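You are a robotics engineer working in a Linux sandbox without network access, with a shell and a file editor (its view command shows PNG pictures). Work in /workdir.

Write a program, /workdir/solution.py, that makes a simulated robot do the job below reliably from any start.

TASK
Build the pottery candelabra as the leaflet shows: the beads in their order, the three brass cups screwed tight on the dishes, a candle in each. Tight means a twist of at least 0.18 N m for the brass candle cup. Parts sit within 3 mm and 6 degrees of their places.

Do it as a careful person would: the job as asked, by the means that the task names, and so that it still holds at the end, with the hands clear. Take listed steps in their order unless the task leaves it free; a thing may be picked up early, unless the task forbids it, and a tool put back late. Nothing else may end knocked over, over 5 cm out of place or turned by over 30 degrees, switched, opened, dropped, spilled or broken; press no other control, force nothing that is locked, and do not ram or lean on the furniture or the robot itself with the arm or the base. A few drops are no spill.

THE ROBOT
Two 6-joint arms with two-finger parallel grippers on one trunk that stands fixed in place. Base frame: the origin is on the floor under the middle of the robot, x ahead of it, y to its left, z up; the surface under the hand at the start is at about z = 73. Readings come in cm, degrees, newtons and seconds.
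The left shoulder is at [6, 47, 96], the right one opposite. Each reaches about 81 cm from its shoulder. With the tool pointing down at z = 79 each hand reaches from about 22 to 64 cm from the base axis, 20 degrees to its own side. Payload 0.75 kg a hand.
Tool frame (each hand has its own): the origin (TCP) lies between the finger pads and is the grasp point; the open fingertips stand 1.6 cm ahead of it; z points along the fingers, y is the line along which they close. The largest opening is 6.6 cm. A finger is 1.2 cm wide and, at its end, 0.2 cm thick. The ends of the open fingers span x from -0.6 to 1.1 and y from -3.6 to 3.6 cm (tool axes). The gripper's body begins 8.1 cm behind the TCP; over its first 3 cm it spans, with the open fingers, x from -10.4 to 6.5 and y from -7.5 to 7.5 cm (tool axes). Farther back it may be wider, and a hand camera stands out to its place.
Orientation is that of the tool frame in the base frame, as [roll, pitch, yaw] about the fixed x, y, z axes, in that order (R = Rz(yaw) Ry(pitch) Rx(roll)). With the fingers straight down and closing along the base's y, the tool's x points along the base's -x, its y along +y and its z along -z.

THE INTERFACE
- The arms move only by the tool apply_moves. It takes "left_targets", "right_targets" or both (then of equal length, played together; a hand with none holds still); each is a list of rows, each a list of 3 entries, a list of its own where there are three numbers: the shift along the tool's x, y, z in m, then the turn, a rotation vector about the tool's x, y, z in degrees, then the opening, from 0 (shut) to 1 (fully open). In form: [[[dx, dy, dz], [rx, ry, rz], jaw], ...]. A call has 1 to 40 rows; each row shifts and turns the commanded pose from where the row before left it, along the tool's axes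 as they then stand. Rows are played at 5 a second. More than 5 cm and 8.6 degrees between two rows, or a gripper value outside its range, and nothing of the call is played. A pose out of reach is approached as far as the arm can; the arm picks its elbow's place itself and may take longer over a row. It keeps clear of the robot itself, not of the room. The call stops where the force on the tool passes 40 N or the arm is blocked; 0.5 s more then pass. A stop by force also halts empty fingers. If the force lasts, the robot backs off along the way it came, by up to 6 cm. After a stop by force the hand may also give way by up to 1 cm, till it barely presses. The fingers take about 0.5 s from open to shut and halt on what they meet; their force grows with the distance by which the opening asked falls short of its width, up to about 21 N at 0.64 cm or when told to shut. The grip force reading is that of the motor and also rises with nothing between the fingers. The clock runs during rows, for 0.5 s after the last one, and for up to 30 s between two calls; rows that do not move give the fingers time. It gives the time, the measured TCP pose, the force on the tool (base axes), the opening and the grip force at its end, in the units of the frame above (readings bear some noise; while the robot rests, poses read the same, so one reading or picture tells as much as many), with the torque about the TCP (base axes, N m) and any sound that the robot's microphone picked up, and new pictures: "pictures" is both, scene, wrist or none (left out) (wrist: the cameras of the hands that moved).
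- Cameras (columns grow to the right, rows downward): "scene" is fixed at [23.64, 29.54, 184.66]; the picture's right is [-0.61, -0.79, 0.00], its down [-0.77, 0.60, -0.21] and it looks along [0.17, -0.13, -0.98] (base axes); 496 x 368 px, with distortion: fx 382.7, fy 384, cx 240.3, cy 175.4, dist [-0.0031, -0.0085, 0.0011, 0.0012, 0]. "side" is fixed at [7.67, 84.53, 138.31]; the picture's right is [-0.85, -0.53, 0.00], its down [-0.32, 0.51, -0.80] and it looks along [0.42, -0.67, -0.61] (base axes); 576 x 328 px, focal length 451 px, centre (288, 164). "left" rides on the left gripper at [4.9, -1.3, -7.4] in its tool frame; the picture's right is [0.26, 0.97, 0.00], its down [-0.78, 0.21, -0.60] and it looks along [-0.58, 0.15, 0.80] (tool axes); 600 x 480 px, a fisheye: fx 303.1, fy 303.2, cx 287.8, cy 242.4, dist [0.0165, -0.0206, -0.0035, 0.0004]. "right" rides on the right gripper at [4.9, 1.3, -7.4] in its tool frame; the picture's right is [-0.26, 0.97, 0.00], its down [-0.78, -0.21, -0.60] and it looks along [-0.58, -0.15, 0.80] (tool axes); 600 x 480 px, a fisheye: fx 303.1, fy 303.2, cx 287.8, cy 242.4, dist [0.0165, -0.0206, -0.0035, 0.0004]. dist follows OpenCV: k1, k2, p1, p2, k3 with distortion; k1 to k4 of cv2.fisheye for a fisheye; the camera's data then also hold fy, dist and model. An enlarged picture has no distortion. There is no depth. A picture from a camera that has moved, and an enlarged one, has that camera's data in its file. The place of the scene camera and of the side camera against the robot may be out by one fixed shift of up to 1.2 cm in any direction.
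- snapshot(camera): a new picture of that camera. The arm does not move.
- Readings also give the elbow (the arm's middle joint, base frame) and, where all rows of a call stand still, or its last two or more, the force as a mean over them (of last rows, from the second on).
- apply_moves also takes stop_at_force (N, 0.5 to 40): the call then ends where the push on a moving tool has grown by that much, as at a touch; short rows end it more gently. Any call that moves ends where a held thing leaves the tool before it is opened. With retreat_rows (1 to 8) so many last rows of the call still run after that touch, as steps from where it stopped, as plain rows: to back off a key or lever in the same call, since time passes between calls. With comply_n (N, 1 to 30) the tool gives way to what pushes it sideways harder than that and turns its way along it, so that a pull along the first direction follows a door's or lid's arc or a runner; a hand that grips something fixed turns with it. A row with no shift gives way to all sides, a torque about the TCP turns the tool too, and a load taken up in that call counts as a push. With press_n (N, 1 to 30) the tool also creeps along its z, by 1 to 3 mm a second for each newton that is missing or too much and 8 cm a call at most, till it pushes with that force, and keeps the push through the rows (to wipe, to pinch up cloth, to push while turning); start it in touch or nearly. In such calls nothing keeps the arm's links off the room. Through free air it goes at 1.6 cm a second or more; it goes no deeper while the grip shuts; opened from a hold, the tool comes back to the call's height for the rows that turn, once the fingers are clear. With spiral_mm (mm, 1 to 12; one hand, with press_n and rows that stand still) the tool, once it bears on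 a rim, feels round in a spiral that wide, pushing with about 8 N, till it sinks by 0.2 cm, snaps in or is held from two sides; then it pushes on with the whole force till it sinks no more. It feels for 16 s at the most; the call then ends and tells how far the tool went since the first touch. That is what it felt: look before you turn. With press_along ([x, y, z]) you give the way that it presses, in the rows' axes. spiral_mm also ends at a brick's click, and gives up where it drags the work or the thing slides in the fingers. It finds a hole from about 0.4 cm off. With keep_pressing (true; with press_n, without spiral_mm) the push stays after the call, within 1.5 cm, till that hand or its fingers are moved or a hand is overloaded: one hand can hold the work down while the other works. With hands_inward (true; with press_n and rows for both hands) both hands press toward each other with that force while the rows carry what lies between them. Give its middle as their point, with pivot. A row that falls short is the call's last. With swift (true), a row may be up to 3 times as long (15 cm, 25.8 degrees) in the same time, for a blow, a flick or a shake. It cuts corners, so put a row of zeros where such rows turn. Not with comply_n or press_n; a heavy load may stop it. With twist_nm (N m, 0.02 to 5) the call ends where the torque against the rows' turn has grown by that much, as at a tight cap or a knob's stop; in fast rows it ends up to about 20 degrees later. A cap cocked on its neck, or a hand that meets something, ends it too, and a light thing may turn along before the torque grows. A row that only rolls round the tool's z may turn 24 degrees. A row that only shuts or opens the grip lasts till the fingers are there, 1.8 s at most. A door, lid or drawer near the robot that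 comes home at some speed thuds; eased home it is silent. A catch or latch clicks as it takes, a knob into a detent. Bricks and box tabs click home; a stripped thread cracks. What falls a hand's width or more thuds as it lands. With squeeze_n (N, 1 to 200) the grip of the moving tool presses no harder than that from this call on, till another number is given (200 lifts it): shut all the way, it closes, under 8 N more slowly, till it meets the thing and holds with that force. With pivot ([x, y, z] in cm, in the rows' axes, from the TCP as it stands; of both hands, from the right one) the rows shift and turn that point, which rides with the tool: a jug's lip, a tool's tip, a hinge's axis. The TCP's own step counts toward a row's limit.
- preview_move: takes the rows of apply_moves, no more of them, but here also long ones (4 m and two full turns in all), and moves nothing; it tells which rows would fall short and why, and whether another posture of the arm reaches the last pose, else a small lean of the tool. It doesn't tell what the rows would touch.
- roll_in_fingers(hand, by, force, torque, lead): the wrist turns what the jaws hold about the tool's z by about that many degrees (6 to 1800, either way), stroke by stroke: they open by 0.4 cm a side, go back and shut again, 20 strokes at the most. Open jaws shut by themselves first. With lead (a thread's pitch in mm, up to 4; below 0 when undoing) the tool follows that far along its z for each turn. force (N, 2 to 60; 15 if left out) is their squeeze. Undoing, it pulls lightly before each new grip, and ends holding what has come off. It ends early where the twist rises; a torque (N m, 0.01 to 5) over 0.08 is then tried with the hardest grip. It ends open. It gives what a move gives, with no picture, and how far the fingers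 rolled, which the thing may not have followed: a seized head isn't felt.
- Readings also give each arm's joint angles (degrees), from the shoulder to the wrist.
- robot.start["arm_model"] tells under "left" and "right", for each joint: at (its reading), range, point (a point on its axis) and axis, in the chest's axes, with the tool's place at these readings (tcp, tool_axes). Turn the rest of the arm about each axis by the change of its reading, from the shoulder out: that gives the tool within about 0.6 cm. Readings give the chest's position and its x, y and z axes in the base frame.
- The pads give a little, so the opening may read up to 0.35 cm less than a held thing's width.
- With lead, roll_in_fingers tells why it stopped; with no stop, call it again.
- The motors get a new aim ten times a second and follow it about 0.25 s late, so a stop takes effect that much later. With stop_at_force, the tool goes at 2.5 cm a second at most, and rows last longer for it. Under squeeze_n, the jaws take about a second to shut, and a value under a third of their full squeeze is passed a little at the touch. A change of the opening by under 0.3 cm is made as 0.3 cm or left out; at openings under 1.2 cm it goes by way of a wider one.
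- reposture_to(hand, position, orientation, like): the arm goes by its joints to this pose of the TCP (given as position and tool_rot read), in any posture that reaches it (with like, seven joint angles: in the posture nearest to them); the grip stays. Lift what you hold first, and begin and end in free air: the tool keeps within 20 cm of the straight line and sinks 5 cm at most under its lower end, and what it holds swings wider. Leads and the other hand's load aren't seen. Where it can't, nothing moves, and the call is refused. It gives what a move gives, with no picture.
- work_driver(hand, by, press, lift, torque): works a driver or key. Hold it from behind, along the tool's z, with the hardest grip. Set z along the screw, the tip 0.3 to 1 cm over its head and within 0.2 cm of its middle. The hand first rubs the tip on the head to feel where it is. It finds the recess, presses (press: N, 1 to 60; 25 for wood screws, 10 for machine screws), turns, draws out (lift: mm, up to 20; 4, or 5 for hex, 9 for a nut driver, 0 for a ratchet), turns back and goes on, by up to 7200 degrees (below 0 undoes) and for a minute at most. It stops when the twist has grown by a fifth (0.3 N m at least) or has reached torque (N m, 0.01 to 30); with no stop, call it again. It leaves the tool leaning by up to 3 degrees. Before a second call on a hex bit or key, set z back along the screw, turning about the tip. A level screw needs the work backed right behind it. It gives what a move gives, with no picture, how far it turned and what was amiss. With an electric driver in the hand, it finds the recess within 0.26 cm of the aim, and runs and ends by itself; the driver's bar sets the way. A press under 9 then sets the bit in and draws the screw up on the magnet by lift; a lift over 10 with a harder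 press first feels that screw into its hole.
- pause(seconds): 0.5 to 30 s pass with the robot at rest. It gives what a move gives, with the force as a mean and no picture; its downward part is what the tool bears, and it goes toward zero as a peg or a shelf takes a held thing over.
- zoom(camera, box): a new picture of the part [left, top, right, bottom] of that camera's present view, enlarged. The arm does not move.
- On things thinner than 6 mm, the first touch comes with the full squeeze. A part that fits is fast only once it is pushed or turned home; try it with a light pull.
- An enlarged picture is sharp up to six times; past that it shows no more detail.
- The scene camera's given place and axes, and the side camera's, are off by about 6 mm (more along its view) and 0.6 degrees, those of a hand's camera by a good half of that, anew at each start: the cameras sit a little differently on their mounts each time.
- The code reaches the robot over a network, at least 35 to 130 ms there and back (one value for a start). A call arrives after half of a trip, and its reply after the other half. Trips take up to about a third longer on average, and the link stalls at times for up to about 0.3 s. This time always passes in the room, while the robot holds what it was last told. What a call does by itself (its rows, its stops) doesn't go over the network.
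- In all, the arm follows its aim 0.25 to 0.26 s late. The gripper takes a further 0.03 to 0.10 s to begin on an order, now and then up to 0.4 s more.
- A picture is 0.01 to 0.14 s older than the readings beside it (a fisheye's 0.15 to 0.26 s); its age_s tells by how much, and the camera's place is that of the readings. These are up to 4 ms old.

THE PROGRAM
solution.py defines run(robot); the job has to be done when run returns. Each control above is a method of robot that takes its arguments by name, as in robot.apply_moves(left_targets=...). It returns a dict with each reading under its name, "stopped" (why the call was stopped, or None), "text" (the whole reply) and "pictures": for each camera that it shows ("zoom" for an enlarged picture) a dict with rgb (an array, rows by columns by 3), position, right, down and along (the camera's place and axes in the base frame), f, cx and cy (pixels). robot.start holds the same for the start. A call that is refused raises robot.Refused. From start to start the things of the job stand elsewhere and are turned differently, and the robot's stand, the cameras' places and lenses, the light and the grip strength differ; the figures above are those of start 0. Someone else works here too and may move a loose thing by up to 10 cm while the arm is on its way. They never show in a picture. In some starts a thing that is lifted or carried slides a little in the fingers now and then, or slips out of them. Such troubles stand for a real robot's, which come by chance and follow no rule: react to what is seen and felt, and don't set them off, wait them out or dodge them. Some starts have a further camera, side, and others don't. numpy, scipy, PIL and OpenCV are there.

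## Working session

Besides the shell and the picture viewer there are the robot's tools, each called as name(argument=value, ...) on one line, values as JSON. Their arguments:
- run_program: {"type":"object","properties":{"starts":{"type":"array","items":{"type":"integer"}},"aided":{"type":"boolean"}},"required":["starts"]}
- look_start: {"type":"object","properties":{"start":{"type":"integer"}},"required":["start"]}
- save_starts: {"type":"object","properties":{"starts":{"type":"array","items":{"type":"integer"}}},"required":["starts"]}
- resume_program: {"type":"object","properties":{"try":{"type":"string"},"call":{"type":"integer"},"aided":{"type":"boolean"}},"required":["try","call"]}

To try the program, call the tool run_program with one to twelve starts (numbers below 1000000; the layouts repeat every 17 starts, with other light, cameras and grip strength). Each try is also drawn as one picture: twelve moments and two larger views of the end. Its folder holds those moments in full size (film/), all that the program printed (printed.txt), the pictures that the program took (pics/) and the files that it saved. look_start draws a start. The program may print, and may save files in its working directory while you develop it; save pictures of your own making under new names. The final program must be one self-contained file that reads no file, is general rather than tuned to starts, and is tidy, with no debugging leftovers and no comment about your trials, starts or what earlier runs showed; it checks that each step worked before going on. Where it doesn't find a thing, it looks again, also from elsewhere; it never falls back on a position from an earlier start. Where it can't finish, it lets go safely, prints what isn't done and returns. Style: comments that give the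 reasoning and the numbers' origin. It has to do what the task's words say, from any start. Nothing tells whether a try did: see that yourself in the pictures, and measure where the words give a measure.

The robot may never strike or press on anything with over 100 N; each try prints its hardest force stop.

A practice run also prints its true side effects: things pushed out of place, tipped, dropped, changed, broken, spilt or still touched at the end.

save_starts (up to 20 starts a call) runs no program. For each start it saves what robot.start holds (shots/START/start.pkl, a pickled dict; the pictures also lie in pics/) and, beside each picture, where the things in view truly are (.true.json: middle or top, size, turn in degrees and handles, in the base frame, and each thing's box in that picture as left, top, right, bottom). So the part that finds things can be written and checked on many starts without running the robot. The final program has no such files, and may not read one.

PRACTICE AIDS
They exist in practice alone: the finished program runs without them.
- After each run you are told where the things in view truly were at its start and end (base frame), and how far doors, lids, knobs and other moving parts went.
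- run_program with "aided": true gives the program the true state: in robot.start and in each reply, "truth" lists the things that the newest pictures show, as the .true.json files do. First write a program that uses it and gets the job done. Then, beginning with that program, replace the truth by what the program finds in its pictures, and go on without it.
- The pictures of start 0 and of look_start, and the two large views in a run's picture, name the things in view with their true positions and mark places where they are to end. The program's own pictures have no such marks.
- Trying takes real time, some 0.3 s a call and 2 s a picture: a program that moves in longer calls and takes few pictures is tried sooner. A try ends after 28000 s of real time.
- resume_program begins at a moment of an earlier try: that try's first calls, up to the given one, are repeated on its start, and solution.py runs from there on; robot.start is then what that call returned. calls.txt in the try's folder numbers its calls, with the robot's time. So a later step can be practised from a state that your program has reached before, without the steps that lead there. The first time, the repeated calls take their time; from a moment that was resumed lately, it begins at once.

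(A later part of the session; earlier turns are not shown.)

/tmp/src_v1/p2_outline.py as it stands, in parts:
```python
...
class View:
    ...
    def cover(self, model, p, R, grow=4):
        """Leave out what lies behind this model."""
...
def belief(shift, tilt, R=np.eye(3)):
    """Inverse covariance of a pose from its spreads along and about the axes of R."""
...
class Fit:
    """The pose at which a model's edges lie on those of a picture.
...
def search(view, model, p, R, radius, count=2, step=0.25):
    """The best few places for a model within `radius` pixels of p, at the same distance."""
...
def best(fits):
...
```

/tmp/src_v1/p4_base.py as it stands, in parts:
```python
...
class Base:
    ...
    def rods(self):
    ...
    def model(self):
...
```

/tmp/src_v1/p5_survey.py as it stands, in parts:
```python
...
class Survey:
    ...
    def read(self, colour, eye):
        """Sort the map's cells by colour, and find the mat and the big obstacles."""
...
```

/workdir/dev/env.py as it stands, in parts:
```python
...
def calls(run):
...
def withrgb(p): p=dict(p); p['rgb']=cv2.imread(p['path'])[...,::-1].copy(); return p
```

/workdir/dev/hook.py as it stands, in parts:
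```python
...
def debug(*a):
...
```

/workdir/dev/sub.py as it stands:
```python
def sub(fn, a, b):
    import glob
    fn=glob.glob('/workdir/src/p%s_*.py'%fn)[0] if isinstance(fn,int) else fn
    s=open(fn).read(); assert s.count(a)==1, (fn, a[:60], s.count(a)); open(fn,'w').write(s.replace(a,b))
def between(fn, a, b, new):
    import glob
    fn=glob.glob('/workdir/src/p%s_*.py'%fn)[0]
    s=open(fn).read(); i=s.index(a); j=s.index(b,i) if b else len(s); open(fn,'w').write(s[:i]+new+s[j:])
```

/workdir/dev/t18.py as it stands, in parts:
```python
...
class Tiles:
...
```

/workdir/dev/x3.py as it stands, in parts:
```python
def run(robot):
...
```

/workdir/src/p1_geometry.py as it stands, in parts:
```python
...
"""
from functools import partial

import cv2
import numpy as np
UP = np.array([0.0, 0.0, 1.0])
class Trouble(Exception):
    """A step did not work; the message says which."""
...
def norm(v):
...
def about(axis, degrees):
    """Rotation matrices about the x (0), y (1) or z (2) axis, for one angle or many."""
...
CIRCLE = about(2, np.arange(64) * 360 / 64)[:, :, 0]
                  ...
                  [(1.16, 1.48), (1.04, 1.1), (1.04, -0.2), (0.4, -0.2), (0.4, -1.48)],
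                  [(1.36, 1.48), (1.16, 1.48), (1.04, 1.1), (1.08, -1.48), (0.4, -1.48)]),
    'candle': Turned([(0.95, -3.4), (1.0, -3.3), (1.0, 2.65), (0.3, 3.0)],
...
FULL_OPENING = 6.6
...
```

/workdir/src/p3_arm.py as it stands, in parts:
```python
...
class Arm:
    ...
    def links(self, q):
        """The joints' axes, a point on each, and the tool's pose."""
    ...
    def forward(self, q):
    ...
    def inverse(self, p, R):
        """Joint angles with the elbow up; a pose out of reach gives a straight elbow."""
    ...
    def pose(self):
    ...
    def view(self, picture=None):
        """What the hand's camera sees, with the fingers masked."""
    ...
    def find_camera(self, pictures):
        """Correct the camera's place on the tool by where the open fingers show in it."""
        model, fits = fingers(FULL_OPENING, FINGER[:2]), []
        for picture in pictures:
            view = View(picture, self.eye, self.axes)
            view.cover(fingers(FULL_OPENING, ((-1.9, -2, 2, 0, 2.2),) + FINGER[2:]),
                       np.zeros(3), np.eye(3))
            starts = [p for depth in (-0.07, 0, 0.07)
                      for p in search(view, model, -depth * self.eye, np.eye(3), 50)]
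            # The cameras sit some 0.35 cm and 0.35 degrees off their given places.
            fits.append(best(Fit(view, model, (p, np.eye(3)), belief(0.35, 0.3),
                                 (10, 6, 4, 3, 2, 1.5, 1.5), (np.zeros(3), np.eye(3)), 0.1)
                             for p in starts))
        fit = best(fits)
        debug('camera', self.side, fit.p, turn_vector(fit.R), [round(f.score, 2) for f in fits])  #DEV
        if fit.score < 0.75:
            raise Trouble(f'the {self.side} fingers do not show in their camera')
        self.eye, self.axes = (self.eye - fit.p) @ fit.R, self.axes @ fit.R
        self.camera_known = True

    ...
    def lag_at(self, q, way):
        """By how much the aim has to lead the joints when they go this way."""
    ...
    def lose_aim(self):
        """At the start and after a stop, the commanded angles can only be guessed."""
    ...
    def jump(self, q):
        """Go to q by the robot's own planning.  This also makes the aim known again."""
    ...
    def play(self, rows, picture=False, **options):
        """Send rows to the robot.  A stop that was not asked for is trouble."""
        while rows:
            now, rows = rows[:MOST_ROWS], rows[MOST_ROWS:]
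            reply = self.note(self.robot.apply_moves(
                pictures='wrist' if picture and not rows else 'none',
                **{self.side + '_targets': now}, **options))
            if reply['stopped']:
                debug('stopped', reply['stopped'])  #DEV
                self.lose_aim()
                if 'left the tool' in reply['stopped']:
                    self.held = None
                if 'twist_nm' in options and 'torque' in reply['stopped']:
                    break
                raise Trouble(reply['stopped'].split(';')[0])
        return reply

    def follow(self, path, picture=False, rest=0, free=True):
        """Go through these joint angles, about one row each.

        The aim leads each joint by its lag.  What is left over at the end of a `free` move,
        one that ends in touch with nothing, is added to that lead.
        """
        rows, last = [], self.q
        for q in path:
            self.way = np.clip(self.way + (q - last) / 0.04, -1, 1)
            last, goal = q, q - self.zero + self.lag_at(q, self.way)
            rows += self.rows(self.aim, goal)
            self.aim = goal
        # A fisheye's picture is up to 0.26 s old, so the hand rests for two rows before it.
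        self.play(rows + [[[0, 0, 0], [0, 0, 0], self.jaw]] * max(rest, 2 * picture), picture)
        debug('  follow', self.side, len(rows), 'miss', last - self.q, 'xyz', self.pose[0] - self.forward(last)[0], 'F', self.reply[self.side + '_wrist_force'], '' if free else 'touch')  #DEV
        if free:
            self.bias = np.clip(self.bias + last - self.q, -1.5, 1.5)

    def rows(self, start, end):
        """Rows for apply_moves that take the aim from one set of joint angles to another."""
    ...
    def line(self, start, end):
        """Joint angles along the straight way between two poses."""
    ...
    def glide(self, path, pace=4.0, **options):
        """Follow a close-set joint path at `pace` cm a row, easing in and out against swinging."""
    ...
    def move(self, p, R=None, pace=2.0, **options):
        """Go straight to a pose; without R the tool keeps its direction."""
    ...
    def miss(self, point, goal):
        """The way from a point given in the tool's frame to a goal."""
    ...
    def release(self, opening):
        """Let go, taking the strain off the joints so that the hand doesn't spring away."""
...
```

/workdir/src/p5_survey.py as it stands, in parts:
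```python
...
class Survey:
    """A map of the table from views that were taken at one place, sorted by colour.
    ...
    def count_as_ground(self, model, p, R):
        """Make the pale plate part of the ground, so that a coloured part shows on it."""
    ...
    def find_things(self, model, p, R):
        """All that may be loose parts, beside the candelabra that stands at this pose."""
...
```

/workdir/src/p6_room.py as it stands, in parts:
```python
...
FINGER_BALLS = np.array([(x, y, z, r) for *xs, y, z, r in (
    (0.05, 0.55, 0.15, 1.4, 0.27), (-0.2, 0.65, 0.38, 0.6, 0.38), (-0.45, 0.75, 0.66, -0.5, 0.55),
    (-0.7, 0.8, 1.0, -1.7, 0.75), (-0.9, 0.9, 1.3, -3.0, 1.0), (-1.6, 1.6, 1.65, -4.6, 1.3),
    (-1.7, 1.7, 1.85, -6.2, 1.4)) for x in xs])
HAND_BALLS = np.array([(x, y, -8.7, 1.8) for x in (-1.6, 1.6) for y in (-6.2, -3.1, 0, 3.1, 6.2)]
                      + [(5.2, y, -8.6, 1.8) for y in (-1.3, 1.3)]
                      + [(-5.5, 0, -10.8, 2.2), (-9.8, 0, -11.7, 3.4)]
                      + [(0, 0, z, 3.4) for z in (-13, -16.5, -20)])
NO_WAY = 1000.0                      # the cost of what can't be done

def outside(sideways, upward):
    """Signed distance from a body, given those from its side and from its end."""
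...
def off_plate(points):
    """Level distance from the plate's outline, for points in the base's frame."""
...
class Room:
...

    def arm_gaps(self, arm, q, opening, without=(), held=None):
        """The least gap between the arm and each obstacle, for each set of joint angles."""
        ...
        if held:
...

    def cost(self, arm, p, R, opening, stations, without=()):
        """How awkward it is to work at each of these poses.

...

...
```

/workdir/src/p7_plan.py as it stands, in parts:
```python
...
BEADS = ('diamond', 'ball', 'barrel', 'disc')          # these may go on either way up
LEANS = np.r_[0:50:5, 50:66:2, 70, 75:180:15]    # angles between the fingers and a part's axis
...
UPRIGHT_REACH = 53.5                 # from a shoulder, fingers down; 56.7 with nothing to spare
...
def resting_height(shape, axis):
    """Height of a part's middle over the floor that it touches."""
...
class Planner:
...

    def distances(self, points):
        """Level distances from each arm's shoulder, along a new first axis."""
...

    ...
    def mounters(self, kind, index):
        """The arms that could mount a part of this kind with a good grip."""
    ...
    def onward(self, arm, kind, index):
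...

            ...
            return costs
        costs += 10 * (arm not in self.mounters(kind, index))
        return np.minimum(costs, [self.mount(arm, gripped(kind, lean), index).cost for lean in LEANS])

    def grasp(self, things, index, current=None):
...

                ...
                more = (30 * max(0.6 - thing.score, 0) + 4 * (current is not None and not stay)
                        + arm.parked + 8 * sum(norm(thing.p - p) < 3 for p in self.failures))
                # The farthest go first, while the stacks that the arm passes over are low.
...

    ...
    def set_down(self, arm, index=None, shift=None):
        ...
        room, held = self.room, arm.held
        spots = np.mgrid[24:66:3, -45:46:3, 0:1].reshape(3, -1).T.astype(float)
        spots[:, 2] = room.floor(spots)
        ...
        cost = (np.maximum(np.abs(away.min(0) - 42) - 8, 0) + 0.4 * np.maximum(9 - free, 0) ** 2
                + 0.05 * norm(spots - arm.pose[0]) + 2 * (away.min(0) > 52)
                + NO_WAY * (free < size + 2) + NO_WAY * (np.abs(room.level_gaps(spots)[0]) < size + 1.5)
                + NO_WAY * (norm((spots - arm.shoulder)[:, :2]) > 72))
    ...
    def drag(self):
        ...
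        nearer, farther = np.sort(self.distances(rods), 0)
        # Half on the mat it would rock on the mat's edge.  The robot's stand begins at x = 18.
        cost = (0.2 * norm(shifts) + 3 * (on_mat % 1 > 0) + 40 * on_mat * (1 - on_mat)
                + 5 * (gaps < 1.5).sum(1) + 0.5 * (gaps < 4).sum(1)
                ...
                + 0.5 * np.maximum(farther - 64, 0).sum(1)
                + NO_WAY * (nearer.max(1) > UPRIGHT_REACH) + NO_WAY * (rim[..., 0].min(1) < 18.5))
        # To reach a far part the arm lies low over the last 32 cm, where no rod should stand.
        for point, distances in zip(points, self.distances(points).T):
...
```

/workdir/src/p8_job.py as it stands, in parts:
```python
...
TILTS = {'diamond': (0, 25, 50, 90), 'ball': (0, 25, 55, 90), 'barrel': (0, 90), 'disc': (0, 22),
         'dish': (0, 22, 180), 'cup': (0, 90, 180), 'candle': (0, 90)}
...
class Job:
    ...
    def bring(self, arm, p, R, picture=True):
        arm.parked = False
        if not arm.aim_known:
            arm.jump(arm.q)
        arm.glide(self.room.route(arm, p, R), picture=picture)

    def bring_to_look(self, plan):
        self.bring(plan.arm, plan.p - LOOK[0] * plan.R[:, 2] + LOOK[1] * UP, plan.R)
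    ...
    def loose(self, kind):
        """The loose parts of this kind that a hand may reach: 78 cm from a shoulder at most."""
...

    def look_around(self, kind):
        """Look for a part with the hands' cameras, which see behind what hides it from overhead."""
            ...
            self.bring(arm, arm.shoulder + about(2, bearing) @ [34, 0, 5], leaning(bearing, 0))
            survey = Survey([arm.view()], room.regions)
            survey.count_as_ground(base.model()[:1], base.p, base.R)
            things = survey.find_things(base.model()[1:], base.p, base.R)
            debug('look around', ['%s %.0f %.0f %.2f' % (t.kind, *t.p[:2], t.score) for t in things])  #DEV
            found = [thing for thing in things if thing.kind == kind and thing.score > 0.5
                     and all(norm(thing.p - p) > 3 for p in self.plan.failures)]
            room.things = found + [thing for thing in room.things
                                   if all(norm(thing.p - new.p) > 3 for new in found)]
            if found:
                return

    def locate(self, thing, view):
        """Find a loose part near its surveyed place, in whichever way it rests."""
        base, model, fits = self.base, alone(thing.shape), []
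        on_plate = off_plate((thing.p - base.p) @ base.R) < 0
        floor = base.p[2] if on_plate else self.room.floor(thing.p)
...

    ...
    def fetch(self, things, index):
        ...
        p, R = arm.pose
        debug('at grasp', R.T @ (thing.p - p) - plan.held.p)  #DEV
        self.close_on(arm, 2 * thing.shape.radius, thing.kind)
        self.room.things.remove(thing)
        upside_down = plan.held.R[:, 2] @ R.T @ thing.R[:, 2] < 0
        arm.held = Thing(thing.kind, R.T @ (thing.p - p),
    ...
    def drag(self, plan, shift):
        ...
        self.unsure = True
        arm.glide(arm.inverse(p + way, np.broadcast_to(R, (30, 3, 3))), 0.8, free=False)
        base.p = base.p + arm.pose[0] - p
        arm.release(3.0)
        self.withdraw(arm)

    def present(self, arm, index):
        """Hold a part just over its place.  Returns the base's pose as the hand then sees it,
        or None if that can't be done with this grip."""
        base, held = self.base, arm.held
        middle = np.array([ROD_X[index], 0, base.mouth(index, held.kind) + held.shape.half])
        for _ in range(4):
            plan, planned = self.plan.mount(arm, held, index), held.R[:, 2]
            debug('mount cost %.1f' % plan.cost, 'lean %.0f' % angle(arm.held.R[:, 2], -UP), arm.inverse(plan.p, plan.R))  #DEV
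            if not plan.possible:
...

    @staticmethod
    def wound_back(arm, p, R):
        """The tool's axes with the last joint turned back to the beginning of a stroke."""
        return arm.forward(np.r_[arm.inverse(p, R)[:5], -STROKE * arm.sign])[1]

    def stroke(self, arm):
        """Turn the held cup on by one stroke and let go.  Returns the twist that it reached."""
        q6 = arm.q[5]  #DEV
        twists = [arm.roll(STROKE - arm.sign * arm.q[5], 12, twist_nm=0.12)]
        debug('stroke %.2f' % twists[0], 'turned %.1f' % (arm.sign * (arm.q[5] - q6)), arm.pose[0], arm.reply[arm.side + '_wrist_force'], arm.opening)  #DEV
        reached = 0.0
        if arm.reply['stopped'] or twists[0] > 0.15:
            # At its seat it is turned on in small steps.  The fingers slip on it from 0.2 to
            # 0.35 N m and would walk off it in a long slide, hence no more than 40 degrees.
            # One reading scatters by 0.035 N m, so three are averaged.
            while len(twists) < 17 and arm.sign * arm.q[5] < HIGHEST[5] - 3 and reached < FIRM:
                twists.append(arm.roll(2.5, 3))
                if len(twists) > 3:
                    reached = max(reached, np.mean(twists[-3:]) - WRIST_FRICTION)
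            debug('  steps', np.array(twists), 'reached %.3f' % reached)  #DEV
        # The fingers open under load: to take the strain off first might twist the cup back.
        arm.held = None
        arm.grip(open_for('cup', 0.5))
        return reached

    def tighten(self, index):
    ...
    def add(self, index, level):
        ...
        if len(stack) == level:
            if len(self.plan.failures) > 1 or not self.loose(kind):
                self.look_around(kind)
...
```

```bash
cd /workdir && cp -r src dev/src_022 && cat > /tmp/ed.py <<'E'
exec(open('/workdir/dev/sub.py').read())
# cup model
sub(1, """[(1.36, 1.48), (1.16, 1.48), (1.04, 1.1), (1.08, -1.48), (0.4, -1.48)]),""",
       """[(1.36, 1.48), (1.15, 1.48), (0.4, -0.2), (1.08, -1.48), (0.4, -1.48)]),""")
# shortfalls
sub(3, '''"""Send rows to the robot.  A stop that was not asked for is trouble."""''',
       '''"""Send rows to the robot.  A stop that was not asked for is trouble, as is falling short."""''')
sub(3, """                raise Trouble(reply['stopped'].split(';')[0])
""", """                raise Trouble(reply['stopped'].split(';')[0])
            if 'hand out of reach' in reply['text']:
                debug('short', [k for k in reply['text'].split('\\n') if 'out of reach' in k])  #DEV
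                self.lose_aim()
                raise Trouble(f'the {self.side} hand could not go all the way')
""")
sub(3, """            self.bias = np.clip(self.bias + last - self.q, -1.5, 1.5)
""", """            self.bias = np.clip(self.bias + last - self.q, -1.5, 1.5)
            self.aim_known &= np.abs(self.bias).max() < 1.5
""")
# the stand
sub(6, """NO_WAY = 1000.0 """, """# The robot won't let a hand into its own stand: behind this x and below this z, as they read.
STAND_X, STAND_Z = 18.4, 84.6
NO_WAY = 1000.0 """)
between(6, "    def arm_gaps(", "    def cost(", '''    @staticmethod
    def arm_balls(arm, q, opening, held=None):
        """The middles and radii of balls that fill the fingers, the hand and the forearm."""
        _, joints, p, R = arm.links(q)
        finger = FINGER_BALLS + [0, opening / 2, 0, 0]
        balls = [finger, finger * [1, -1, 1, 1], HAND_BALLS]
        if held:
            reach = max(held.shape.half - 0.6 * held.shape.radius, 0)
            balls.append([np.r_[held.p + k * reach * held.R[:, 2], 1.15 * held.shape.radius]
                          for k in (-1, 0, 1)])
        balls = np.vstack(balls)
        forearm = [joints[..., 4, :] * (1 - k) + joints[..., 2, :] * k for k in (0.15, 0.3, 0.5)]
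        points = np.concatenate([p[..., None, :] + balls[:, :3] @ np.swapaxes(R, -1, -2),
                                 np.stack(forearm, -2)], -2)
        return points, np.r_[balls[:, 3], [3.3] * 3]

    def arm_gaps(self, arm, q, opening, without=(), held=None):
        """The least gap between the arm and each obstacle, for each set of joint angles."""
        gaps = self.gaps(*self.arm_balls(arm, q, opening, held), without)
        gaps[..., :2 * len(FINGER_BALLS), 0] += 0.6        # the fingertips may brush the floor
        points, radii = self.arm_balls(arm, q - arm.zero, FULL_OPENING, held)
        stand = outside(points[..., 0] - STAND_X, points[..., 2] - STAND_Z) - radii
        return np.concatenate([gaps, stand[..., None]], -1).min(-2)

''')
sub(7, """        spots = np.mgrid[24:66:3, -45:46:3, 0:1]""", """        spots = np.mgrid[27:66:3, -45:46:3, 0:1]""")
sub(7, """                + 0.05 * norm(spots - arm.pose[0]) + 2 * (away.min(0) > 52)
""", """                + 0.05 * norm(spots - arm.pose[0]) + 2 * (away.min(0) > 52) + 2 * (spots[:, 0] < 29)
""")
sub(7, """        # Half on the mat it would rock on the mat's edge.  The robot's stand begins at x = 18.
""", """        # Half on the mat it would rock on the mat's edge; near the stand a hand has no room.
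""")
sub(7, """                + NO_WAY * (nearer.max(1) > UPRIGHT_REACH) + NO_WAY * (rim[..., 0].min(1) < 18.5))
""", """                + 1.5 * np.maximum(STAND_X + 9 - rods[..., 0], 0).sum(1)
                + NO_WAY * (nearer.max(1) > UPRIGHT_REACH)
                + NO_WAY * (rods[..., 0].min(1) < STAND_X + 6))
""")
E
python /tmp/ed.py && cat dev/t20.py && ls dev/sv_*
```

```text
# planner dry run on surveyed layouts
__name__='x'
exec(open('dev/t18.py').read())
import pickle
def dry(run):
    s=int(run.split('start')[1]); r=Tiles(run)
    if not r.t: return
    fn='dev/sv_%d.pkl'%s
    if not os.path.exists(fn):
        S=Survey(overhead_tiles(r)); B=S.find_base(); th=S.find_things(BARE_BASE,*B)
        pickle.dump((S.mat,S.cloth,S.leaflet,B,[(t.kind,t.p,t.R,t.score) for t in th]),open(fn,'wb'))
    class S: pass
    S.mat,S.cloth,S.leaflet,B,th=pickle.load(open(fn,'rb')); th=[Thing(*t) for t in th]; S.regions=(S.mat,S.cloth,S.leaflet)
    off=np.r_[json.load(open(f'shots/{s%17}/pics/000_scene.true.json'))['things'][0]['centre'][:2]-B[0][:2],0]; B=(B[0]+off,B[1])
    robot=Fake(pickle.load(open('shots/0/start.pkl','rb'))); arms=[Arm(robot,h) for h in ('left','right')]
    base=Base(arms,*B); P=Planner(arms); room=P.room=Room(S,th,base); room.slide(off); out=[]
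    def go(arm,p,R): arm.read=arm.inverse(p,R); arm.parked=False; arms[1-arms.index(arm)].parked=True
    def fetch(things,index):
        pl=P.grasp(things,index)
        if not pl.possible: raise Trouble('no grasp')
        go(pl.arm,pl.p,pl.R); pl.arm.held=pl.held; room.things.remove(pl.thing); out.append('%s:%s(%.0f,%.0f)L%.0f c%.0f'%(pl.arm.side[0],pl.thing.kind,*pl.thing.p[:2],angle(pl.held.R[:,2],-UP),pl.cost)); return pl.arm
    def down(arm,index=None,shift=None):
        pl=P.set_down(arm,index,shift)
        if not pl.possible: raise Trouble('no spot')
        h=arm.held; room.things.append(Thing(h.kind,pl.p+pl.R@h.p,pl.R@h.R,1)); arm.held=None; out.append('-> (%.0f,%.0f)%s c%.0f'%(*room.things[-1].p[:2],'L'*int(room.things[-1].R[2,2]<.5),pl.cost))
    t0=time.time()
    try:
        for k in range(8):
            shift,way,pl=P.drag(); out.append('drag %s+%s yaw %.0f %s c%.0f'%(base.p[:2],shift[:2],base.yaw,pl.arm.side,pl.cost))
            if not way: break
            down(fetch(way[:1],None),shift=shift)
        base.p=base.p+shift; base.p[2]=room.floor(base.p)+1.83
        for kinds in LEAFLET:
            out.append('\n  ')
            for i in (0,2,1):
                for k in range(6):
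                    bl=P.blocker([t for t in room.things if t.kind==kinds[i]],i)
                    if bl: out.append('BLOCK'); down(fetch([bl],None)); continue
                    arm=fetch([t for t in room.things if t.kind==kinds[i]],i); pl=P.mount(arm,arm.held,i)
                    if pl.possible: base.stacks[i].append(kinds[i]); arm.held=None; out.append('m%.0f |'%pl.cost); break
                    down(arm,i)
                else: raise Trouble('loops')
    except Trouble as e:
        out.append('TROUBLE %s'%e)
        for t in room.things[:0]:
            for arm in arms:
                for lean in (50,55,60,65,70,75):
                    h=gripped(t.kind,lean); R=leaning(arm.bearing(t.p),lean); p=t.p-R@h.p
                    print(t.kind,t.p,arm.side,lean,'spare %.1f'%arm.spare(p,R),room.arm_gaps(arm,arm.inverse(p,R),4,[t]))
    print(s,'%.0fs'%(time.time()-t0),' '.join(out))
for run in sorted(glob.glob('runs/00[457]_*')):
    if len(sys.argv)<2 or run.split('start')[1] in sys.argv[1:]: dry(run)
dev/sv_1.pkl
dev/sv_14.pkl
dev/sv_16.pkl
dev/sv_17.pkl
dev/sv_22.pkl
dev/sv_26.pkl
dev/sv_29.pkl
dev/sv_30.pkl
dev/sv_32.pkl
```

```bash
cd /workdir && cat dev/t18.py | head -30; ls -d runs/00[457]_*; du -sh runs; df -h /workdir | tail -1
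```

```text
exec(open('dev/env.py').read())
class Tiles:
    def __init__(s,run):
        L=load(run); s.t=[pic(l) for l in L if l['tag']=='tile']; s.start={'pictures':{'scene':{'rgb':np.zeros((368,496,3))}}}
    def zoom(s,**k): return {'pictures':{'zoom':s.t.pop(0)}}
def drawsurvey(S,things,B=None):
    im=S.colour[...,::-1].astype(np.uint8).copy()
    for m,c in ((S.mat,(255,255,0)),(S.cloth,(0,255,255)),(S.leaflet,(255,0,255))): cv2.drawContours(im,cv2.findContours(m,cv2.RETR_LIST,cv2.CHAIN_APPROX_NONE)[0],-1,c,1)
    for t in things:
        r,c=S.shown_at(t.p).astype(int); cv2.putText(im,'%s %.2f'%(t.kind[:4],t.score),(int(c)-20,int(r)-12),0,.4,(255,255,255),1,cv2.LINE_AA); cv2.circle(im,(int(c),int(r)),2,(0,255,0),-1)
    if B is not None:
        for x in (-14,0,14): r,c=S.shown_at(B[0]+B[1][:,0]*x).astype(int); cv2.circle(im,(int(c),int(r)),3,(255,0,0),-1)
    return im
if __name__=='__main__':
  out=[]
  for run in sorted(glob.glob('runs/00[457]_*')):
    r=Tiles(run)
    if not r.t: continue
    t0=time.time(); S=Survey(overhead_tiles(r)); t1=time.time(); B=S.find_base(); t2=time.time(); th=S.find_things(BARE_BASE,*B); t3=time.time()
    s=int(run.split('start')[1]); T=json.load(open(f'shots/{s%17}/pics/000_scene.true.json'))['things']
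    off=B[0][:2]-T[0]['centre'][:2]; err=[]
    for t in T[1:]:
        k={'drip':'dish','beeswax':'candle'}.get(t['name'].split()[0],t['name'].split()[0]); c=[x for x in th if x.kind==k]
        err.append(min(norm(x.p[:2]-off-t['centre'][:2]) for x in c) if c else 99)
    print(s,'t %.1f %.1f %.1f'%(t1-t0,t2-t1,t3-t2),'off',off,'max err %.1f'%max(err),{k:' '.join('%.2f%s'%(x.score,'L'*int(x.R[2,2]<.5)) for x in th if x.kind==k) for k in SHAPES})
    out.append(drawsurvey(S,th,B))
  mont(out[:6],2,800); mont(out[6:],2,800,out='v/m2.png')
runs/004_start0
runs/005_start17
runs/005_start22
runs/005_start26
runs/005_start29
runs/005_start30
runs/005_start32
runs/007_start1
runs/007_start14
runs/007_start16
2.6G	runs
/dev/vda        252G  4.3G   77G   6% /
```

```bash
cd /workdir && python - <<'E'
s=open('dev/t20.py').read()
s=s.replace("""def dry(run):
    s=int(run.split('start')[1]); r=Tiles(run)
    if not r.t: return
    fn='dev/sv_%d.pkl'%s
    if not os.path.exists(fn):
""","""class Tiles2(Tiles):
    def __init__(s,run):
        s.t=[withrgb(c['reply']['pictures']['zoom']) for c in calls(run) if c['call']=='zoom'][:9]; s.start={'pictures':{'scene':{'rgb':np.zeros((368,496,3))}}}
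def dry(s):
    fn='dev/sv_%d.pkl'%s
    if not os.path.exists(fn):
        r=Tiles2(sorted(glob.glob('runs/*_start%d'%s))[-1])
""")
s=s[:s.index("for run in sorted")]+"for s in sys.argv[1:]: dry(int(s))\n"
open('dev/t20.py','w').write(s)
E
(python dev/t20.py 17 1 2 3 4 22 6 > /tmp/a.txt 2>&1 &  python dev/t20.py 7 8 26 29 30 14 32 16 > /tmp/b.txt 2>&1; wait; cat /tmp/a.txt /tmp/b.txt)
```

```text
17 14s drag [36.3  5.6]+[-3. -2.] yaw 51 right c1 
   r:diamond(58,-35)L25 c2 m2 | l:diamond(48,30)L20 c3 m2 | l:ball(69,20)L35 c-2 m1 | 
   l:ball(33,43)L20 c2 m1 | r:ball(33,-25)L35 c4 m2 | r:disc(60,-9)L30 c-1 m0 | 
   l:disc(51,42)L20 c2 m0 | r:disc(24,-13)L35 c3 m0 | l:barrel(48,49)L20 c1 m0 | 
   l:dish(69,49)L30 c0 m0 | r:dish(60,-24)L30 c2 m1 | r:dish(50,-18)L25 c1 m0 | 
   r:cup(46,-38)L0 c6 m6 | l:cup(69,37)L20 c14 -> (54,42) c1 l:cup(54,42)L0 c6 m6 | r:cup(60,-16)L15 c26 -> (45,0) c16 l:cup(45,0)L10 c16 -> (48,21) c1 l:cup(48,21)L0 c6 m6 | 
   l:candle(60,13)L30 c-1 m0 | l:candle(59,22)L30 c0 m0 | l:candle(60,33)L30 c0 m0 |
1 11s drag [49.8  1.6]+[-19.   1.] yaw 84 right c1 
   l:diamond(46,21)L25 c2 m1 | r:diamond(57,-41)L25 c4 m2 | l:ball(64,9)L40 c-3 m1 | 
   l:ball(44,52)L15 c1 m1 | r:ball(44,-19)L25 c2 m1 | r:disc(68,-13)L45 c-4 m1 | 
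   r:disc(62,-31)L25 c1 m0 | l:disc(53,32)L20 c2 m0 | l:barrel(46,28)L20 c0 m0 | 
   l:dish(71,27)L40 c-2 m1 | r:dish(53,-29)L25 c2 m1 | r:dish(28,-19)L15 c1 m1 | 
   r:cup(33,-35)L0 c6 m6 | l:cup(60,34)L0 c7 m6 | r:cup(31,-42)L0 c8 m7 | 
   l:candle(63,4)L45 c-6 m0 | r:candle(60,-3)L40 c-5 m0 | l:candle(69,35)L30 c-1 m0 |
Traceback (most recent call last):
  File "/workdir/dev/t20.py", line 53, in <module>
    for s in sys.argv[1:]: dry(int(s))
                           ~~~^^^^^^^^
  File "/workdir/dev/t20.py", line 12, in dry
    S=Survey(overhead_tiles(r)); B=S.find_base(); th=S.find_things(BARE_BASE,*B)
             ~~~~~~~~~~~~~~^^^
  File "/workdir/src/p5_survey.py", line 63, in overhead_tiles
    picture = robot.zoom(camera='scene', box=[round(side) for side in box])['pictures']['zoom']
              ~~~~~~~~~~^^^^^^^^^^^^^^^^^^^^^^^^^^^^^^^^^^^^^^^^^^^^^^^^^^^
  File "<string>", line 5, in zoom
IndexError: pop from empty list
[0 0s] base in map 0.86 90
7 13s drag [ 48. -10.]+[-17.   8.] yaw 90 right c1 r:diamond(38,-8)L0 c17 -> (33,-27) c2 drag [ 48. -10.]+[-17.   8.] yaw 90 right c1 
   r:diamond(48,-57)L20 c3 m2 | r:diamond(33,-27)L20 c3 m2 | r:ball(34,-42)L35 c3 m1 | 
   l:ball(32,18)L25 c2 m0 | BLOCK r:candle(58,-17)L10 c16 -> (48,-21) c1 r:ball(65,-12)L35 c-4 m1 | r:disc(57,1)L40 c-3 m1 | 
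   r:disc(40,-58)L15 c2 m1 | l:disc(52,17)L20 c2 m0 | l:barrel(43,20)L20 c0 m0 | 
   l:dish(60,19)L25 c1 m1 | r:dish(61,-44)L25 c2 m1 | r:dish(45,-33)L20 c1 m0 | 
   r:cup(58,-36)L0 c6 m6 | l:cup(72,17)L45 c9 -> (54,36) c2 l:cup(54,36)L0 c6 m6 | r:cup(52,-41)L0 c7 m6 | 
   l:candle(69,7)L54 c-7 m1 | l:candle(50,26)L25 c0 m0 | r:candle(48,-21)L25 c1 m0 |
[0 0s] base in map 0.79 168
8 13s drag [42.9  6.9]+[-8.  6.] yaw 168 right c0 
   l:diamond(44,21)L25 c2 m1 | r:diamond(39,-26)L52 c6 m4 | l:ball(72,26)L40 c-3 m1 | 
   l:ball(38,37)L15 c1 m1 | r:ball(42,-36)L30 c3 m1 | l:disc(63,13)L25 c-1 m0 | 
   l:disc(56,36)L25 c0 m0 | r:disc(54,-14)L30 c2 m0 | l:barrel(47,44)L20 c1 m0 | 
   l:dish(67,44)L30 c1 m0 | r:dish(57,-34)L25 c2 m1 | r:dish(57,-24)L30 c1 m0 | 
   l:cup(66,30)L15 c16 -> (54,33) c1 l:cup(54,33)L0 c6 m6 | r:cup(66,-17)L35 c22 -> (30,3) c6 l:cup(30,3)L0 c7 m6 | r:cup(62,-44)L0 c26 -> (30,3) c6 l:cup(30,3)L0 c7 m6 | 
   r:candle(62,-1)L50 c-7 m0 | r:candle(65,-7)L45 c-7 m0 | l:candle(77,38)L40 c-6 m0 |
26 12s drag [34.5  5.7]+[-5. -4.] yaw 81 right c1 
   r:diamond(42,-14)L20 c2 m2 | l:diamond(43,29)L20 c3 m2 | l:ball(53,18)L30 c2 m2 | 
   l:ball(35,31)L10 c1 m1 | r:ball(40,-20)L25 c2 m1 | l:disc(58,5)L30 c-2 m0 | 
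   l:disc(60,47)L25 c1 m0 | r:disc(38,-29)L25 c8 m0 | l:barrel(45,37)L20 c1 m0 | 
   l:dish(70,41)L30 c-1 m0 | r:dish(59,-40)L25 c2 m1 | r:dish(50,-29)L20 c1 m0 | 
   r:cup(47,-40)L0 c6 m6 | l:cup(67,33)L20 c15 -> (51,30) c1 l:cup(51,30)L0 c6 m6 | r:cup(35,-42)L0 c7 m6 | 
   l:candle(63,16)L30 c-2 m0 | l:candle(59,19)L30 c0 m0 | l:candle(53,42)L25 c0 m0 |
29 12s drag [41.   4.2]+[-9. -3.] yaw 138 right c0 
   r:diamond(49,-15)L25 c2 m1 | l:diamond(55,23)L25 c3 m2 | l:ball(68,19)L35 c-2 m1 | 
   l:ball(38,41)L20 c2 m1 | r:ball(35,-29)L10 c3 m2 | r:disc(61,-3)L40 c-4 m1 | 
   r:disc(51,-34)L20 c1 m0 | l:disc(60,32)L25 c2 m1 | l:barrel(41,31)L15 c1 m1 | 
   l:dish(59,43)L25 c1 m1 | r:dish(36,-15)L20 c3 m1 | r:dish(59,-36)L20 c2 m0 | 
   r:cup(55,-14)L5 c15 -> (48,-21) c1 r:cup(48,-21)L0 c6 m6 | l:cup(74,29)L45 c10 -> (54,33) c2 l:cup(54,33)L0 c6 m6 | r:cup(66,-39)L70 c23 -> (51,-30) c9 r:cup(51,-30)L0 c6 m6 | 
   r:candle(67,-3)L54 c-8 m1 | l:candle(75,34)L40 c-5 m1 | l:candle(63,18)L30 c-2 m0 |
30 12s drag [46.3  3.6]+[-11.  -7.] yaw 144 right c0 
   r:diamond(50,-21)L25 c2 m1 | l:diamond(46,24)L20 c4 m2 | l:ball(69,18)L40 c-4 m1 | 
   r:ball(32,-24)L15 c2 m1 | l:ball(30,26)L10 c2 m1 | l:disc(59,26)L25 c1 m0 | 
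   r:disc(49,-37)L20 c2 m0 | BLOCK r:candle(60,-13)L20 c14 -> (33,-18) c1 r:disc(67,-13)L40 c-4 m1 | l:barrel(43,32)L20 c1 m0 | 
   l:dish(53,37)L35 c2 m1 | r:dish(53,-28)L25 c2 m1 | r:dish(53,-46)L20 c1 m0 | 
   r:cup(42,-26)L0 c6 m6 | r:cup(59,-35)L0 c6 m6 | l:cup(63,43)L5 c26 -> (27,-9) c15 r:cup(27,-9)L0 c8 m6 | 
   l:candle(67,9)L45 c-7 m0 | l:candle(71,33)L30 c-3 m0 | l:candle(33,-18)L40 c1 m0 |
14 12s drag [41.1 14.6]+[-6. -4.] yaw 0 right c1 
   l:diamond(29,1)L15 c3 m3 | r:diamond(60,-13)L45 c4 m2 | l:ball(65,12)L40 c-3 m1 | 
   l:ball(30,-13)L25 c1 m1 | l:ball(32,39)L25 c2 m0 | l:disc(59,3)L40 c-4 m1 | 
   l:disc(64,49)L20 c1 m1 | r:disc(40,-23)L40 c3 m0 | l:barrel(44,42)L15 c2 m1 | 
   l:dish(54,47)L20 c1 m1 | r:dish(62,-24)L40 c3 m1 | r:dish(50,-31)L25 c1 m0 | 
   l:cup(49,-9)L45 c16 -> (48,24) c3 l:cup(48,24)L0 c6 m6 | l:cup(58,39)L54 c16 -> (54,39) c1 l:cup(54,39)L0 c6 m6 | r:cup(58,-38)L0 c26 -> (27,0) c9 l:cup(27,0)L0 c7 m6 | 
   l:candle(67,2)L54 c-8 m1 | l:candle(67,37)L35 c0 m0 | r:candle(54,-12)L35 c1 m0 |
32 11s drag [50.1 -4.1]+[-19.   2.] yaw 90 left c0 l:diamond(37,1)L5 c15 -> (33,21) c1 drag [50.1 -4.1]+[-19.   2.] yaw 90 left c0 
   l:diamond(33,21)L25 c3 m2 | r:diamond(62,-50)L25 c3 m2 | r:ball(66,-13)L40 c-4 m1 | 
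   r:ball(56,-60)L20 c1 m1 | l:ball(47,16)L25 c1 m0 | l:disc(67,26)L30 c-1 m0 | 
   r:disc(60,-22)L25 c2 m0 | r:disc(31,-50)L25 c2 m0 | l:barrel(43,29)L20 c1 m0 | 
   l:dish(56,18)L30 c1 m0 | r:dish(53,-39)L20 c2 m1 | r:dish(23,-33)L25 c2 m0 | 
   r:cup(62,-44)L0 c6 m6 | l:cup(65,13)L40 c11 -> (45,18) c2 l:cup(45,18)L0 c6 m6 | r:cup(44,-50)L0 c7 m6 | 
   r:candle(63,-1)L50 c-8 m1 | r:candle(69,-22)L35 c-5 m0 | l:candle(51,30)L25 c1 m0 |
16 13s drag [43.5  0.7]+[-13.  -2.] yaw 96 left c1 
   r:diamond(28,-31)L20 c3 m2 | l:diamond(39,19)L20 c5 m2 | l:ball(62,10)L35 c-3 m1 | 
   l:ball(49,35)L20 c1 m1 | r:ball(35,-21)L15 c2 m1 | r:disc(57,0)L40 c-4 m1 | 
   l:disc(55,24)L25 c2 m0 | r:disc(27,-39)L25 c3 m0 | l:barrel(43,37)L15 c2 m1 | 
   l:dish(56,41)L25 c2 m1 | r:dish(59,-31)L25 c2 m1 | r:dish(44,-37)L15 c1 m1 | 
   r:cup(44,-30)L0 c6 m6 | l:cup(64,37)L10 c16 -> (54,45) c1 l:cup(54,45)L0 c6 m6 | r:cup(43,-24)L0 c7 m6 | 
   r:candle(52,-20)L30 c0 m0 | r:candle(54,7)L45 c0 m0 | l:candle(54,35)L25 c1 m0 |
```

```bash
cd /workdir && cat > /tmp/ed.py <<'E'
exec(open('/workdir/dev/sub.py').read())
sub(7, """        costs += 10 * (arm not in self.mounters(kind, index))
""", """        if arm not in self.mounters(kind, index):          # a leaning hand reaches farther across
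            costs += 10 + np.abs(LEANS - 40) / 8
""")
sub(7, """    def distances(self, points):""", '''    def failures_at(self, thing):
        return sum(norm(thing.p - p) < 3 for p in self.failures)

    def distances(self, points):''')
sub(7, """+ arm.parked + 8 * sum(norm(thing.p - p) < 3 for p in self.failures))""", """+ arm.parked + 8 * self.failures_at(thing))""")

# ---- job
sub(8, """        if not arm.aim_known:
            arm.jump(arm.q)
""", """        if not arm.aim_known:
            if arm.pose[0][2] < 95:                        # a jump begins and ends in free air
                arm.move(arm.pose[0] + 4 * UP, free=False)
            arm.jump(arm.q)
""")
between(8, "            survey = Survey([arm.view()], room.regions)", "    def locate(", '''            try:
                survey = Survey([arm.view()], room.regions)
            except Trouble:
                continue
            survey.count_as_ground(base.model()[:1], base.p, base.R)
            things = survey.find_things(base.model()[1:], base.p, base.R)
            debug('look around', ['%s %.0f %.0f %.2f' % (t.kind, *t.p[:2], t.score) for t in things])  #DEV
            found = [thing for thing in things if thing.kind == kind and thing.score > 0.5]
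            room.things = found + [thing for thing in room.things
                                   if all(norm(thing.p - new.p) > 3 for new in found)]
            if self.any_promising(kind):
                return

''')
sub(8, '''    def look_around(self, kind):''', '''    def any_promising(self, kind):
        return any(self.plan.failures_at(thing) < 2 for thing in self.loose(kind))

    def look_around(self, kind):''')
sub(8, "if len(self.plan.failures) > 1 or not self.loose(kind):", "if not self.any_promising(kind):")
between(8, "        on_plate = off_plate((thing.p", "        fit = best(fits)\n        debug('locate'", '''        # Its height is known well from what it stands on; near the mat's edge that may be either.
        floors = np.unique(self.room.floor(thing.p + 2 * CIRCLE))
        if off_plate((thing.p - base.p) @ base.R) < 0:
            floors = [base.p[2]]
        view.cover(base.model()[1:], base.p, base.R)
        for floor, tilt in product(floors, TILTS[thing.kind]):
            span = 180 if tilt == 90 and thing.kind in BEADS else 360
            for yaw in range(0, span, 30 if tilt == 90 else 60) if tilt % 180 else (0,):
                R = about(2, yaw) @ about(1, tilt)
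                p = np.r_[thing.p[:2], floor + resting_height(thing.shape, R[:, 2])]
                weight = belief([2, 2, 0.25], 12 if tilt % 180 else 4)
                for place in search(view, model, p, R, 80):
                    ray = place - view.eye
                    place = view.eye + ray * np.clip((p - view.eye)[2] / ray[2], 0.8, 1.2)
                    fits.append(Fit(view, model, (place, R), weight, (8, 5, 3, 2, 1.5, 1.5), (p, R)))
                    # The less usual rests, and those that show little outline, need better proof.
                    usual = {0: 1.0, 180: 0.85}.get(tilt, 0.95)
                    fits[-1].score *= usual * min(fits[-1].length / 8, 1)
''')
sub(1, "from functools import partial\n", "from functools import partial\nfrom itertools import product\n")
sub(8, """        debug('at grasp', R.T @ (thing.p - p) - plan.held.p)  #DEV
""", """        debug('at grasp', R.T @ (thing.p - p) - plan.held.p)  #DEV
        if norm(arm.miss(plan.held.p, thing.p)) > 0.8:
            raise Trouble(f'the hand does not get to the {thing.kind}')
""")
between(8, "        arm.glide(arm.inverse(p + way", "        arm.release(3.0)", '''        arm.glide(arm.inverse(p + way, np.broadcast_to(R, (30, 3, 3))), 0.8, free=False)
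        # Against the plate's friction the soft joints trail by some 3 cm, so the aim goes on ahead.
        lead = np.zeros(3)
        for _ in range(8):
            left = (p + shift - arm.pose[0]) * [1, 1, 0]
            debug('  drag left', left, 'lead', lead, arm.reply[arm.side + '_wrist_force'])  #DEV
            lead = lead + 0.7 * left
            ahead = p + way[-1] + lead
            if norm(left) < 0.6 or norm(lead) > 6 or self.room.cost(arm, ahead, R, 1.0, [(0, 0)], self.room.things + [base]) > NO_WAY / 2:
                break
            arm.glide(arm.line(arm.forward(arm.aim + arm.zero - arm.lag_at(arm.q, arm.way)), (ahead, R)), 0.8, free=False)
        base.p = base.p + arm.pose[0] - p
''')
E
python /tmp/ed.py; grep -v "    thread" runs/022_start8/debug.txt | sed -n 1,60p | cut -c1-200
```

```text
[0 0s] ===== bring the base within reach
[11 3s] base in map 0.79 168
[11 3s] survey [42.15  7.8  75.58] ['dish 57 -23 0.86', 'dish 67 45 0.85', 'candle 64 -6 0.85', 'barrel 46 45 0.85', 'dish 57 -33 0.84', 'ball 37 37 0.82', 'candle 76 38 0.82', 'diamond 39 -25 0.82', 
[12 17s]   follow left 11 miss [-0.08  0.02  0.08  0.2  -0.4   0.2 ] xyz [-0.07  0.08  0.06] F [-3.1, 4.0, -0.6] 
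[12 17s] camera left [0.09 0.   0.19] [-0.01  0.04  0.01] [np.float64(0.99), np.float64(0.99)]
[12 17s] ends 0.92 0.83
[12 17s] sight left score 0.92 len 119 doubt 3.71 [ 1.24  0.73 -0.19  3.25 -2.25 -3.84]
[13 21s]   follow left 12 miss [ 0.04  0.27 -0.24 -0.12  0.64  0.12] xyz [ 0.08 -0.09  0.13] F [1.7, -3.6, 0.6] 
[13 21s] sight left score 0.87 len 130 doubt 0.25 [ 0.01 -0.01 -0.17 -0.12 -0.18  0.17]
[14 25s]   follow left 10 miss [ 0.1  -0.09  0.1  -0.4  -0.08 -0.3 ] xyz [ 0.03 -0.01 -0.03] F [2.0, -3.0, -0.3] 
[14 25s] sight left score 0.81 len 122 doubt 0.61 [ 0.33  0.11 -0.58 -0.22  0.25  0.55]
[15 29s]   follow left 15 miss [ 0.05 -0.08 -0.25  0.17 -0.08  0.13] xyz [-0.    0.16 -0.22] F [-3.2, 3.8, -1.3] 
[15 29s] sight left score 0.92 len 113 doubt 0.20 [ 0.    0.06  0.05  0.08  0.05 -0.14]
[16 32s]   follow left 9 miss [-0.1  -0.01  0.54 -0.05 -0.34 -0.09] xyz [ 0.04 -0.18  0.29] F [1.3, -2.6, -0.2] 
[16 32s] sight left score 0.93 len 101 doubt 0.22 [-0.01 -0.    0.05 -0.01  0.02 -0.07]
[16 32s] offset [ 1.85 -1.24  0.  ] base [43.99  6.55 75.46] [ -4.48  -1.07 165.69]
[16 32s] drag [-9.  6.  0.] [] right cost 0.3
[17 35s]   follow left 11 miss [ 0.29  0.11 -0.16  0.08  0.14  0.2 ] xyz [ 0.16  0.06 -0.03] F [1.5, -2.2, 0.2] 
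[19 39s]   follow right 12 miss [-0.17  0.29 -0.59  0.28  0.31  0.38] xyz [-0.12 -0.02 -0.04] F [-4.0, -4.2, -0.8] 
[19 39s] camera right [ 0.09 -0.14 -0.11] [ 0.01  0.03 -0.  ] [np.float64(0.98), np.float64(0.97)]
[19 39s] sight right score 0.87 len 129 doubt 3.20 [-0.54  0.39 -0.12 -0.34 -0.44 -1.96]
[20 44s]   follow right 12 miss [ 0.22 -0.21  0.34 -0.05 -0.08 -0.36] xyz [ 0.23 -0.06 -0.02] F [2.5, 3.5, -0.6] 
[20 44s] sight right score 0.93 len 105 doubt 0.25 [-0.11 -0.01  0.01  0.05  0.2   0.06]
[21 47s]   follow right 9 miss [ 0.02  0.02  0.26 -0.39  0.02  0.44] xyz [0.02 0.15 0.2 ] F [1.5, 2.0, -1.0] 
[21 47s] sight right score 0.87 len 121 doubt 0.27 [ 0.13 -0.2   0.02 -0.22 -0.29 -0.38]
[22 51s]   follow right 15 miss [-0.13 -0.08 -0.19  0.16 -0.29 -0.57] xyz [-0.17 -0.08 -0.23] F [-3.8, -4.8, -1.0] 
[22 51s] sight right score 0.89 len 117 doubt 0.21 [ 0.06  0.05  0.02  0.01 -0.16  0.05]
[23 54s]   follow right 9 miss [ 0.18 -0.11  0.6  -0.07 -0.23  0.31] xyz [0.22 0.02 0.24] F [3.1, 4.6, 0.0] 
[23 54s] sight right score 0.86 len 136 doubt 0.21 [ 0.01 -0.01  0.01 -0.04 -0.03 -0.04]
[23 54s] drag [-9.  7.  0.] [] right cost 0.3
[24 56s]   follow right 5 miss [-0.24  0.23 -0.28 -0.12  0.06 -0.27] xyz [-0.29  0.1   0.07] F [0.6, 1.0, 1.0] 
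[24 56s] sight right score 0.86 len 113 doubt 0.19 [ 0.07 -0.06  0.07 -0.08  0.   -0.11]
[25 58s]   follow right 5 miss [ 0.02 -0.13 -0.34 -0.04  0.34  0.32] xyz [-0.05 -0.11 -0.31] F [-3.6, -3.5, 0.4] 
[26 59s]   follow right 3 miss [ 0.14  0.09 -0.17  0.61  0.1  -0.49] xyz [ 0.2  -0.19  0.  ] F [-2.4, -4.6, 0.3] touch
[27 61s]   follow right 0 miss [-0.16 -0.1   0.28  0.07 -0.39 -0.19] xyz [-0.14  0.1   0.  ] F [-3.7, -4.8, 1.7] touch
[27 61s] gap 0.76 33.1
[28 64s]   follow right 15 miss [ 3.54  0.12 -0.05  0.85 -0.62 -0.43] xyz [ 3.75 -2.13  0.02] F [0.0, -12.4, 5.1] touch
[29 65s]   follow right 1 miss [-0.06  0.03  0.02  0.3  -0.09 -0.55] xyz [-0.01 -0.    0.04] F [-2.2, -1.0, -3.0] touch
[30 67s]   follow right 0 miss [-0.01 -0.01  0.03  0.33 -0.02  0.07] xyz [ 0.06 -0.02  0.01] F [-1.4, -3.1, -0.7] touch
[31 69s]   follow right 8 miss [ 0.31 -0.28  0.72 -0.09 -0.22  0.29] xyz [0.4  0.03 0.13] F [2.9, 4.7, -0.8] 
[32 72s]   follow right 14 miss [ 0.21  0.35 -0.61  0.17  0.33 -0.41] xyz [ 0.12 -0.21 -0.15] F [0.4, 2.1, 1.3] 
[42 73s] base in map 0.86 171
[42 73s] survey [37.1  12.3  74.98] ['dish 59 -24 0.86', 'dish 69 43 0.85', 'barrel 48 44 0.85', 'dish 58 -34 0.84', 'candle 66 -7 0.84', 'candle 63 -1 0.83', 'ball 39 36 0.82', 'diamond 40 -26 0.82',
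[43 85s]   follow left 10 miss [-0.08  0.05 -0.22 -0.12  0.3  -0.43] xyz [-0.08 -0.08 -0.07] F [-1.5, 1.8, -0.3] 
[43 85s] sight left score 0.87 len 109 doubt 1.51 [-0.16  0.01  0.85 -0.36 -2.87 -0.64]
[43 85s] offset [ 1.67 -1.22  0.  ] base [38.78 11.09 75.79] [ -4.25   0.15 170.32]
[43 85s] drag [-4.  1.  0.] [] right cost 0.3
[44 88s]   follow left 10 miss [ 0.29  0.28 -0.01  0.36 -0.41  0.96] xyz [0.23 0.23 0.13] F [0.4, -2.9, 0.5] 
[46 93s]   follow right 14 miss [ 0.11  0.21 -0.31  0.24  0.31 -0.23] xyz [ 0.14 -0.1   0.09] F [0.3, 0.0, 1.8] 
[46 93s] sight right score 0.88 len 107 doubt 0.25 [ 0.1  -0.    0.08 -0.15 -0.12  0.  ]
[47 95s]   follow right 5 miss [ 0.03 -0.28  0.3   0.26 -0.25 -0.02] xyz [ 0.08 -0.04 -0.16] F [-2.8, -4.6, 1.1] 
[48 96s]   follow right 3 miss [-0.06 -0.05  0.17 -0.34 -0.23  0.05] xyz [-0.12  0.07  0.01] F [-2.3, -4.6, 1.1] touch
[49 97s]   follow right 0 miss [ 0.1  -0.17  0.18  0.16 -0.01  0.04] xyz [ 0.15 -0.04 -0.08] F [-3.8, -6.6, 2.2] touch
[49 97s] gap 0.76 33.2
[50 99s]   follow right 6 miss [ 2.62 -0.13  0.34  0.41  0.14  0.07] xyz [ 2.81 -1.24  0.1 ] F [9.3, 4.7, -3.7] touch
[51 100s]   follow right 1 miss [ 0.15  0.04  0.02 -0.88 -0.06  0.86] xyz [-0.   -0.01  0.03] F [-1.2, -0.3, -5.9] touch
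[52 102s]   follow right 0 miss [-0.06 -0.07  0.22  0.26  0.02 -0.26] xyz [0.03 0.1  0.07] F [-0.7, -1.5, -0.5] touch
[53 104s]   follow right 8 miss [-0.   -0.08  0.38 -0.54 -0.15  0.12] xyz [-0.05  0.16  0.12] F [3.1, 4.4, -1.5] 
[54 107s]   follow right 14 miss [ 0.08  0.12 -0.25 -0.12  0.16  0.36] xyz [-0.02 -0.06 -0.07] F [0.1, 3.0, 1.3] 
[64 108s] base in map 0.85 171
```

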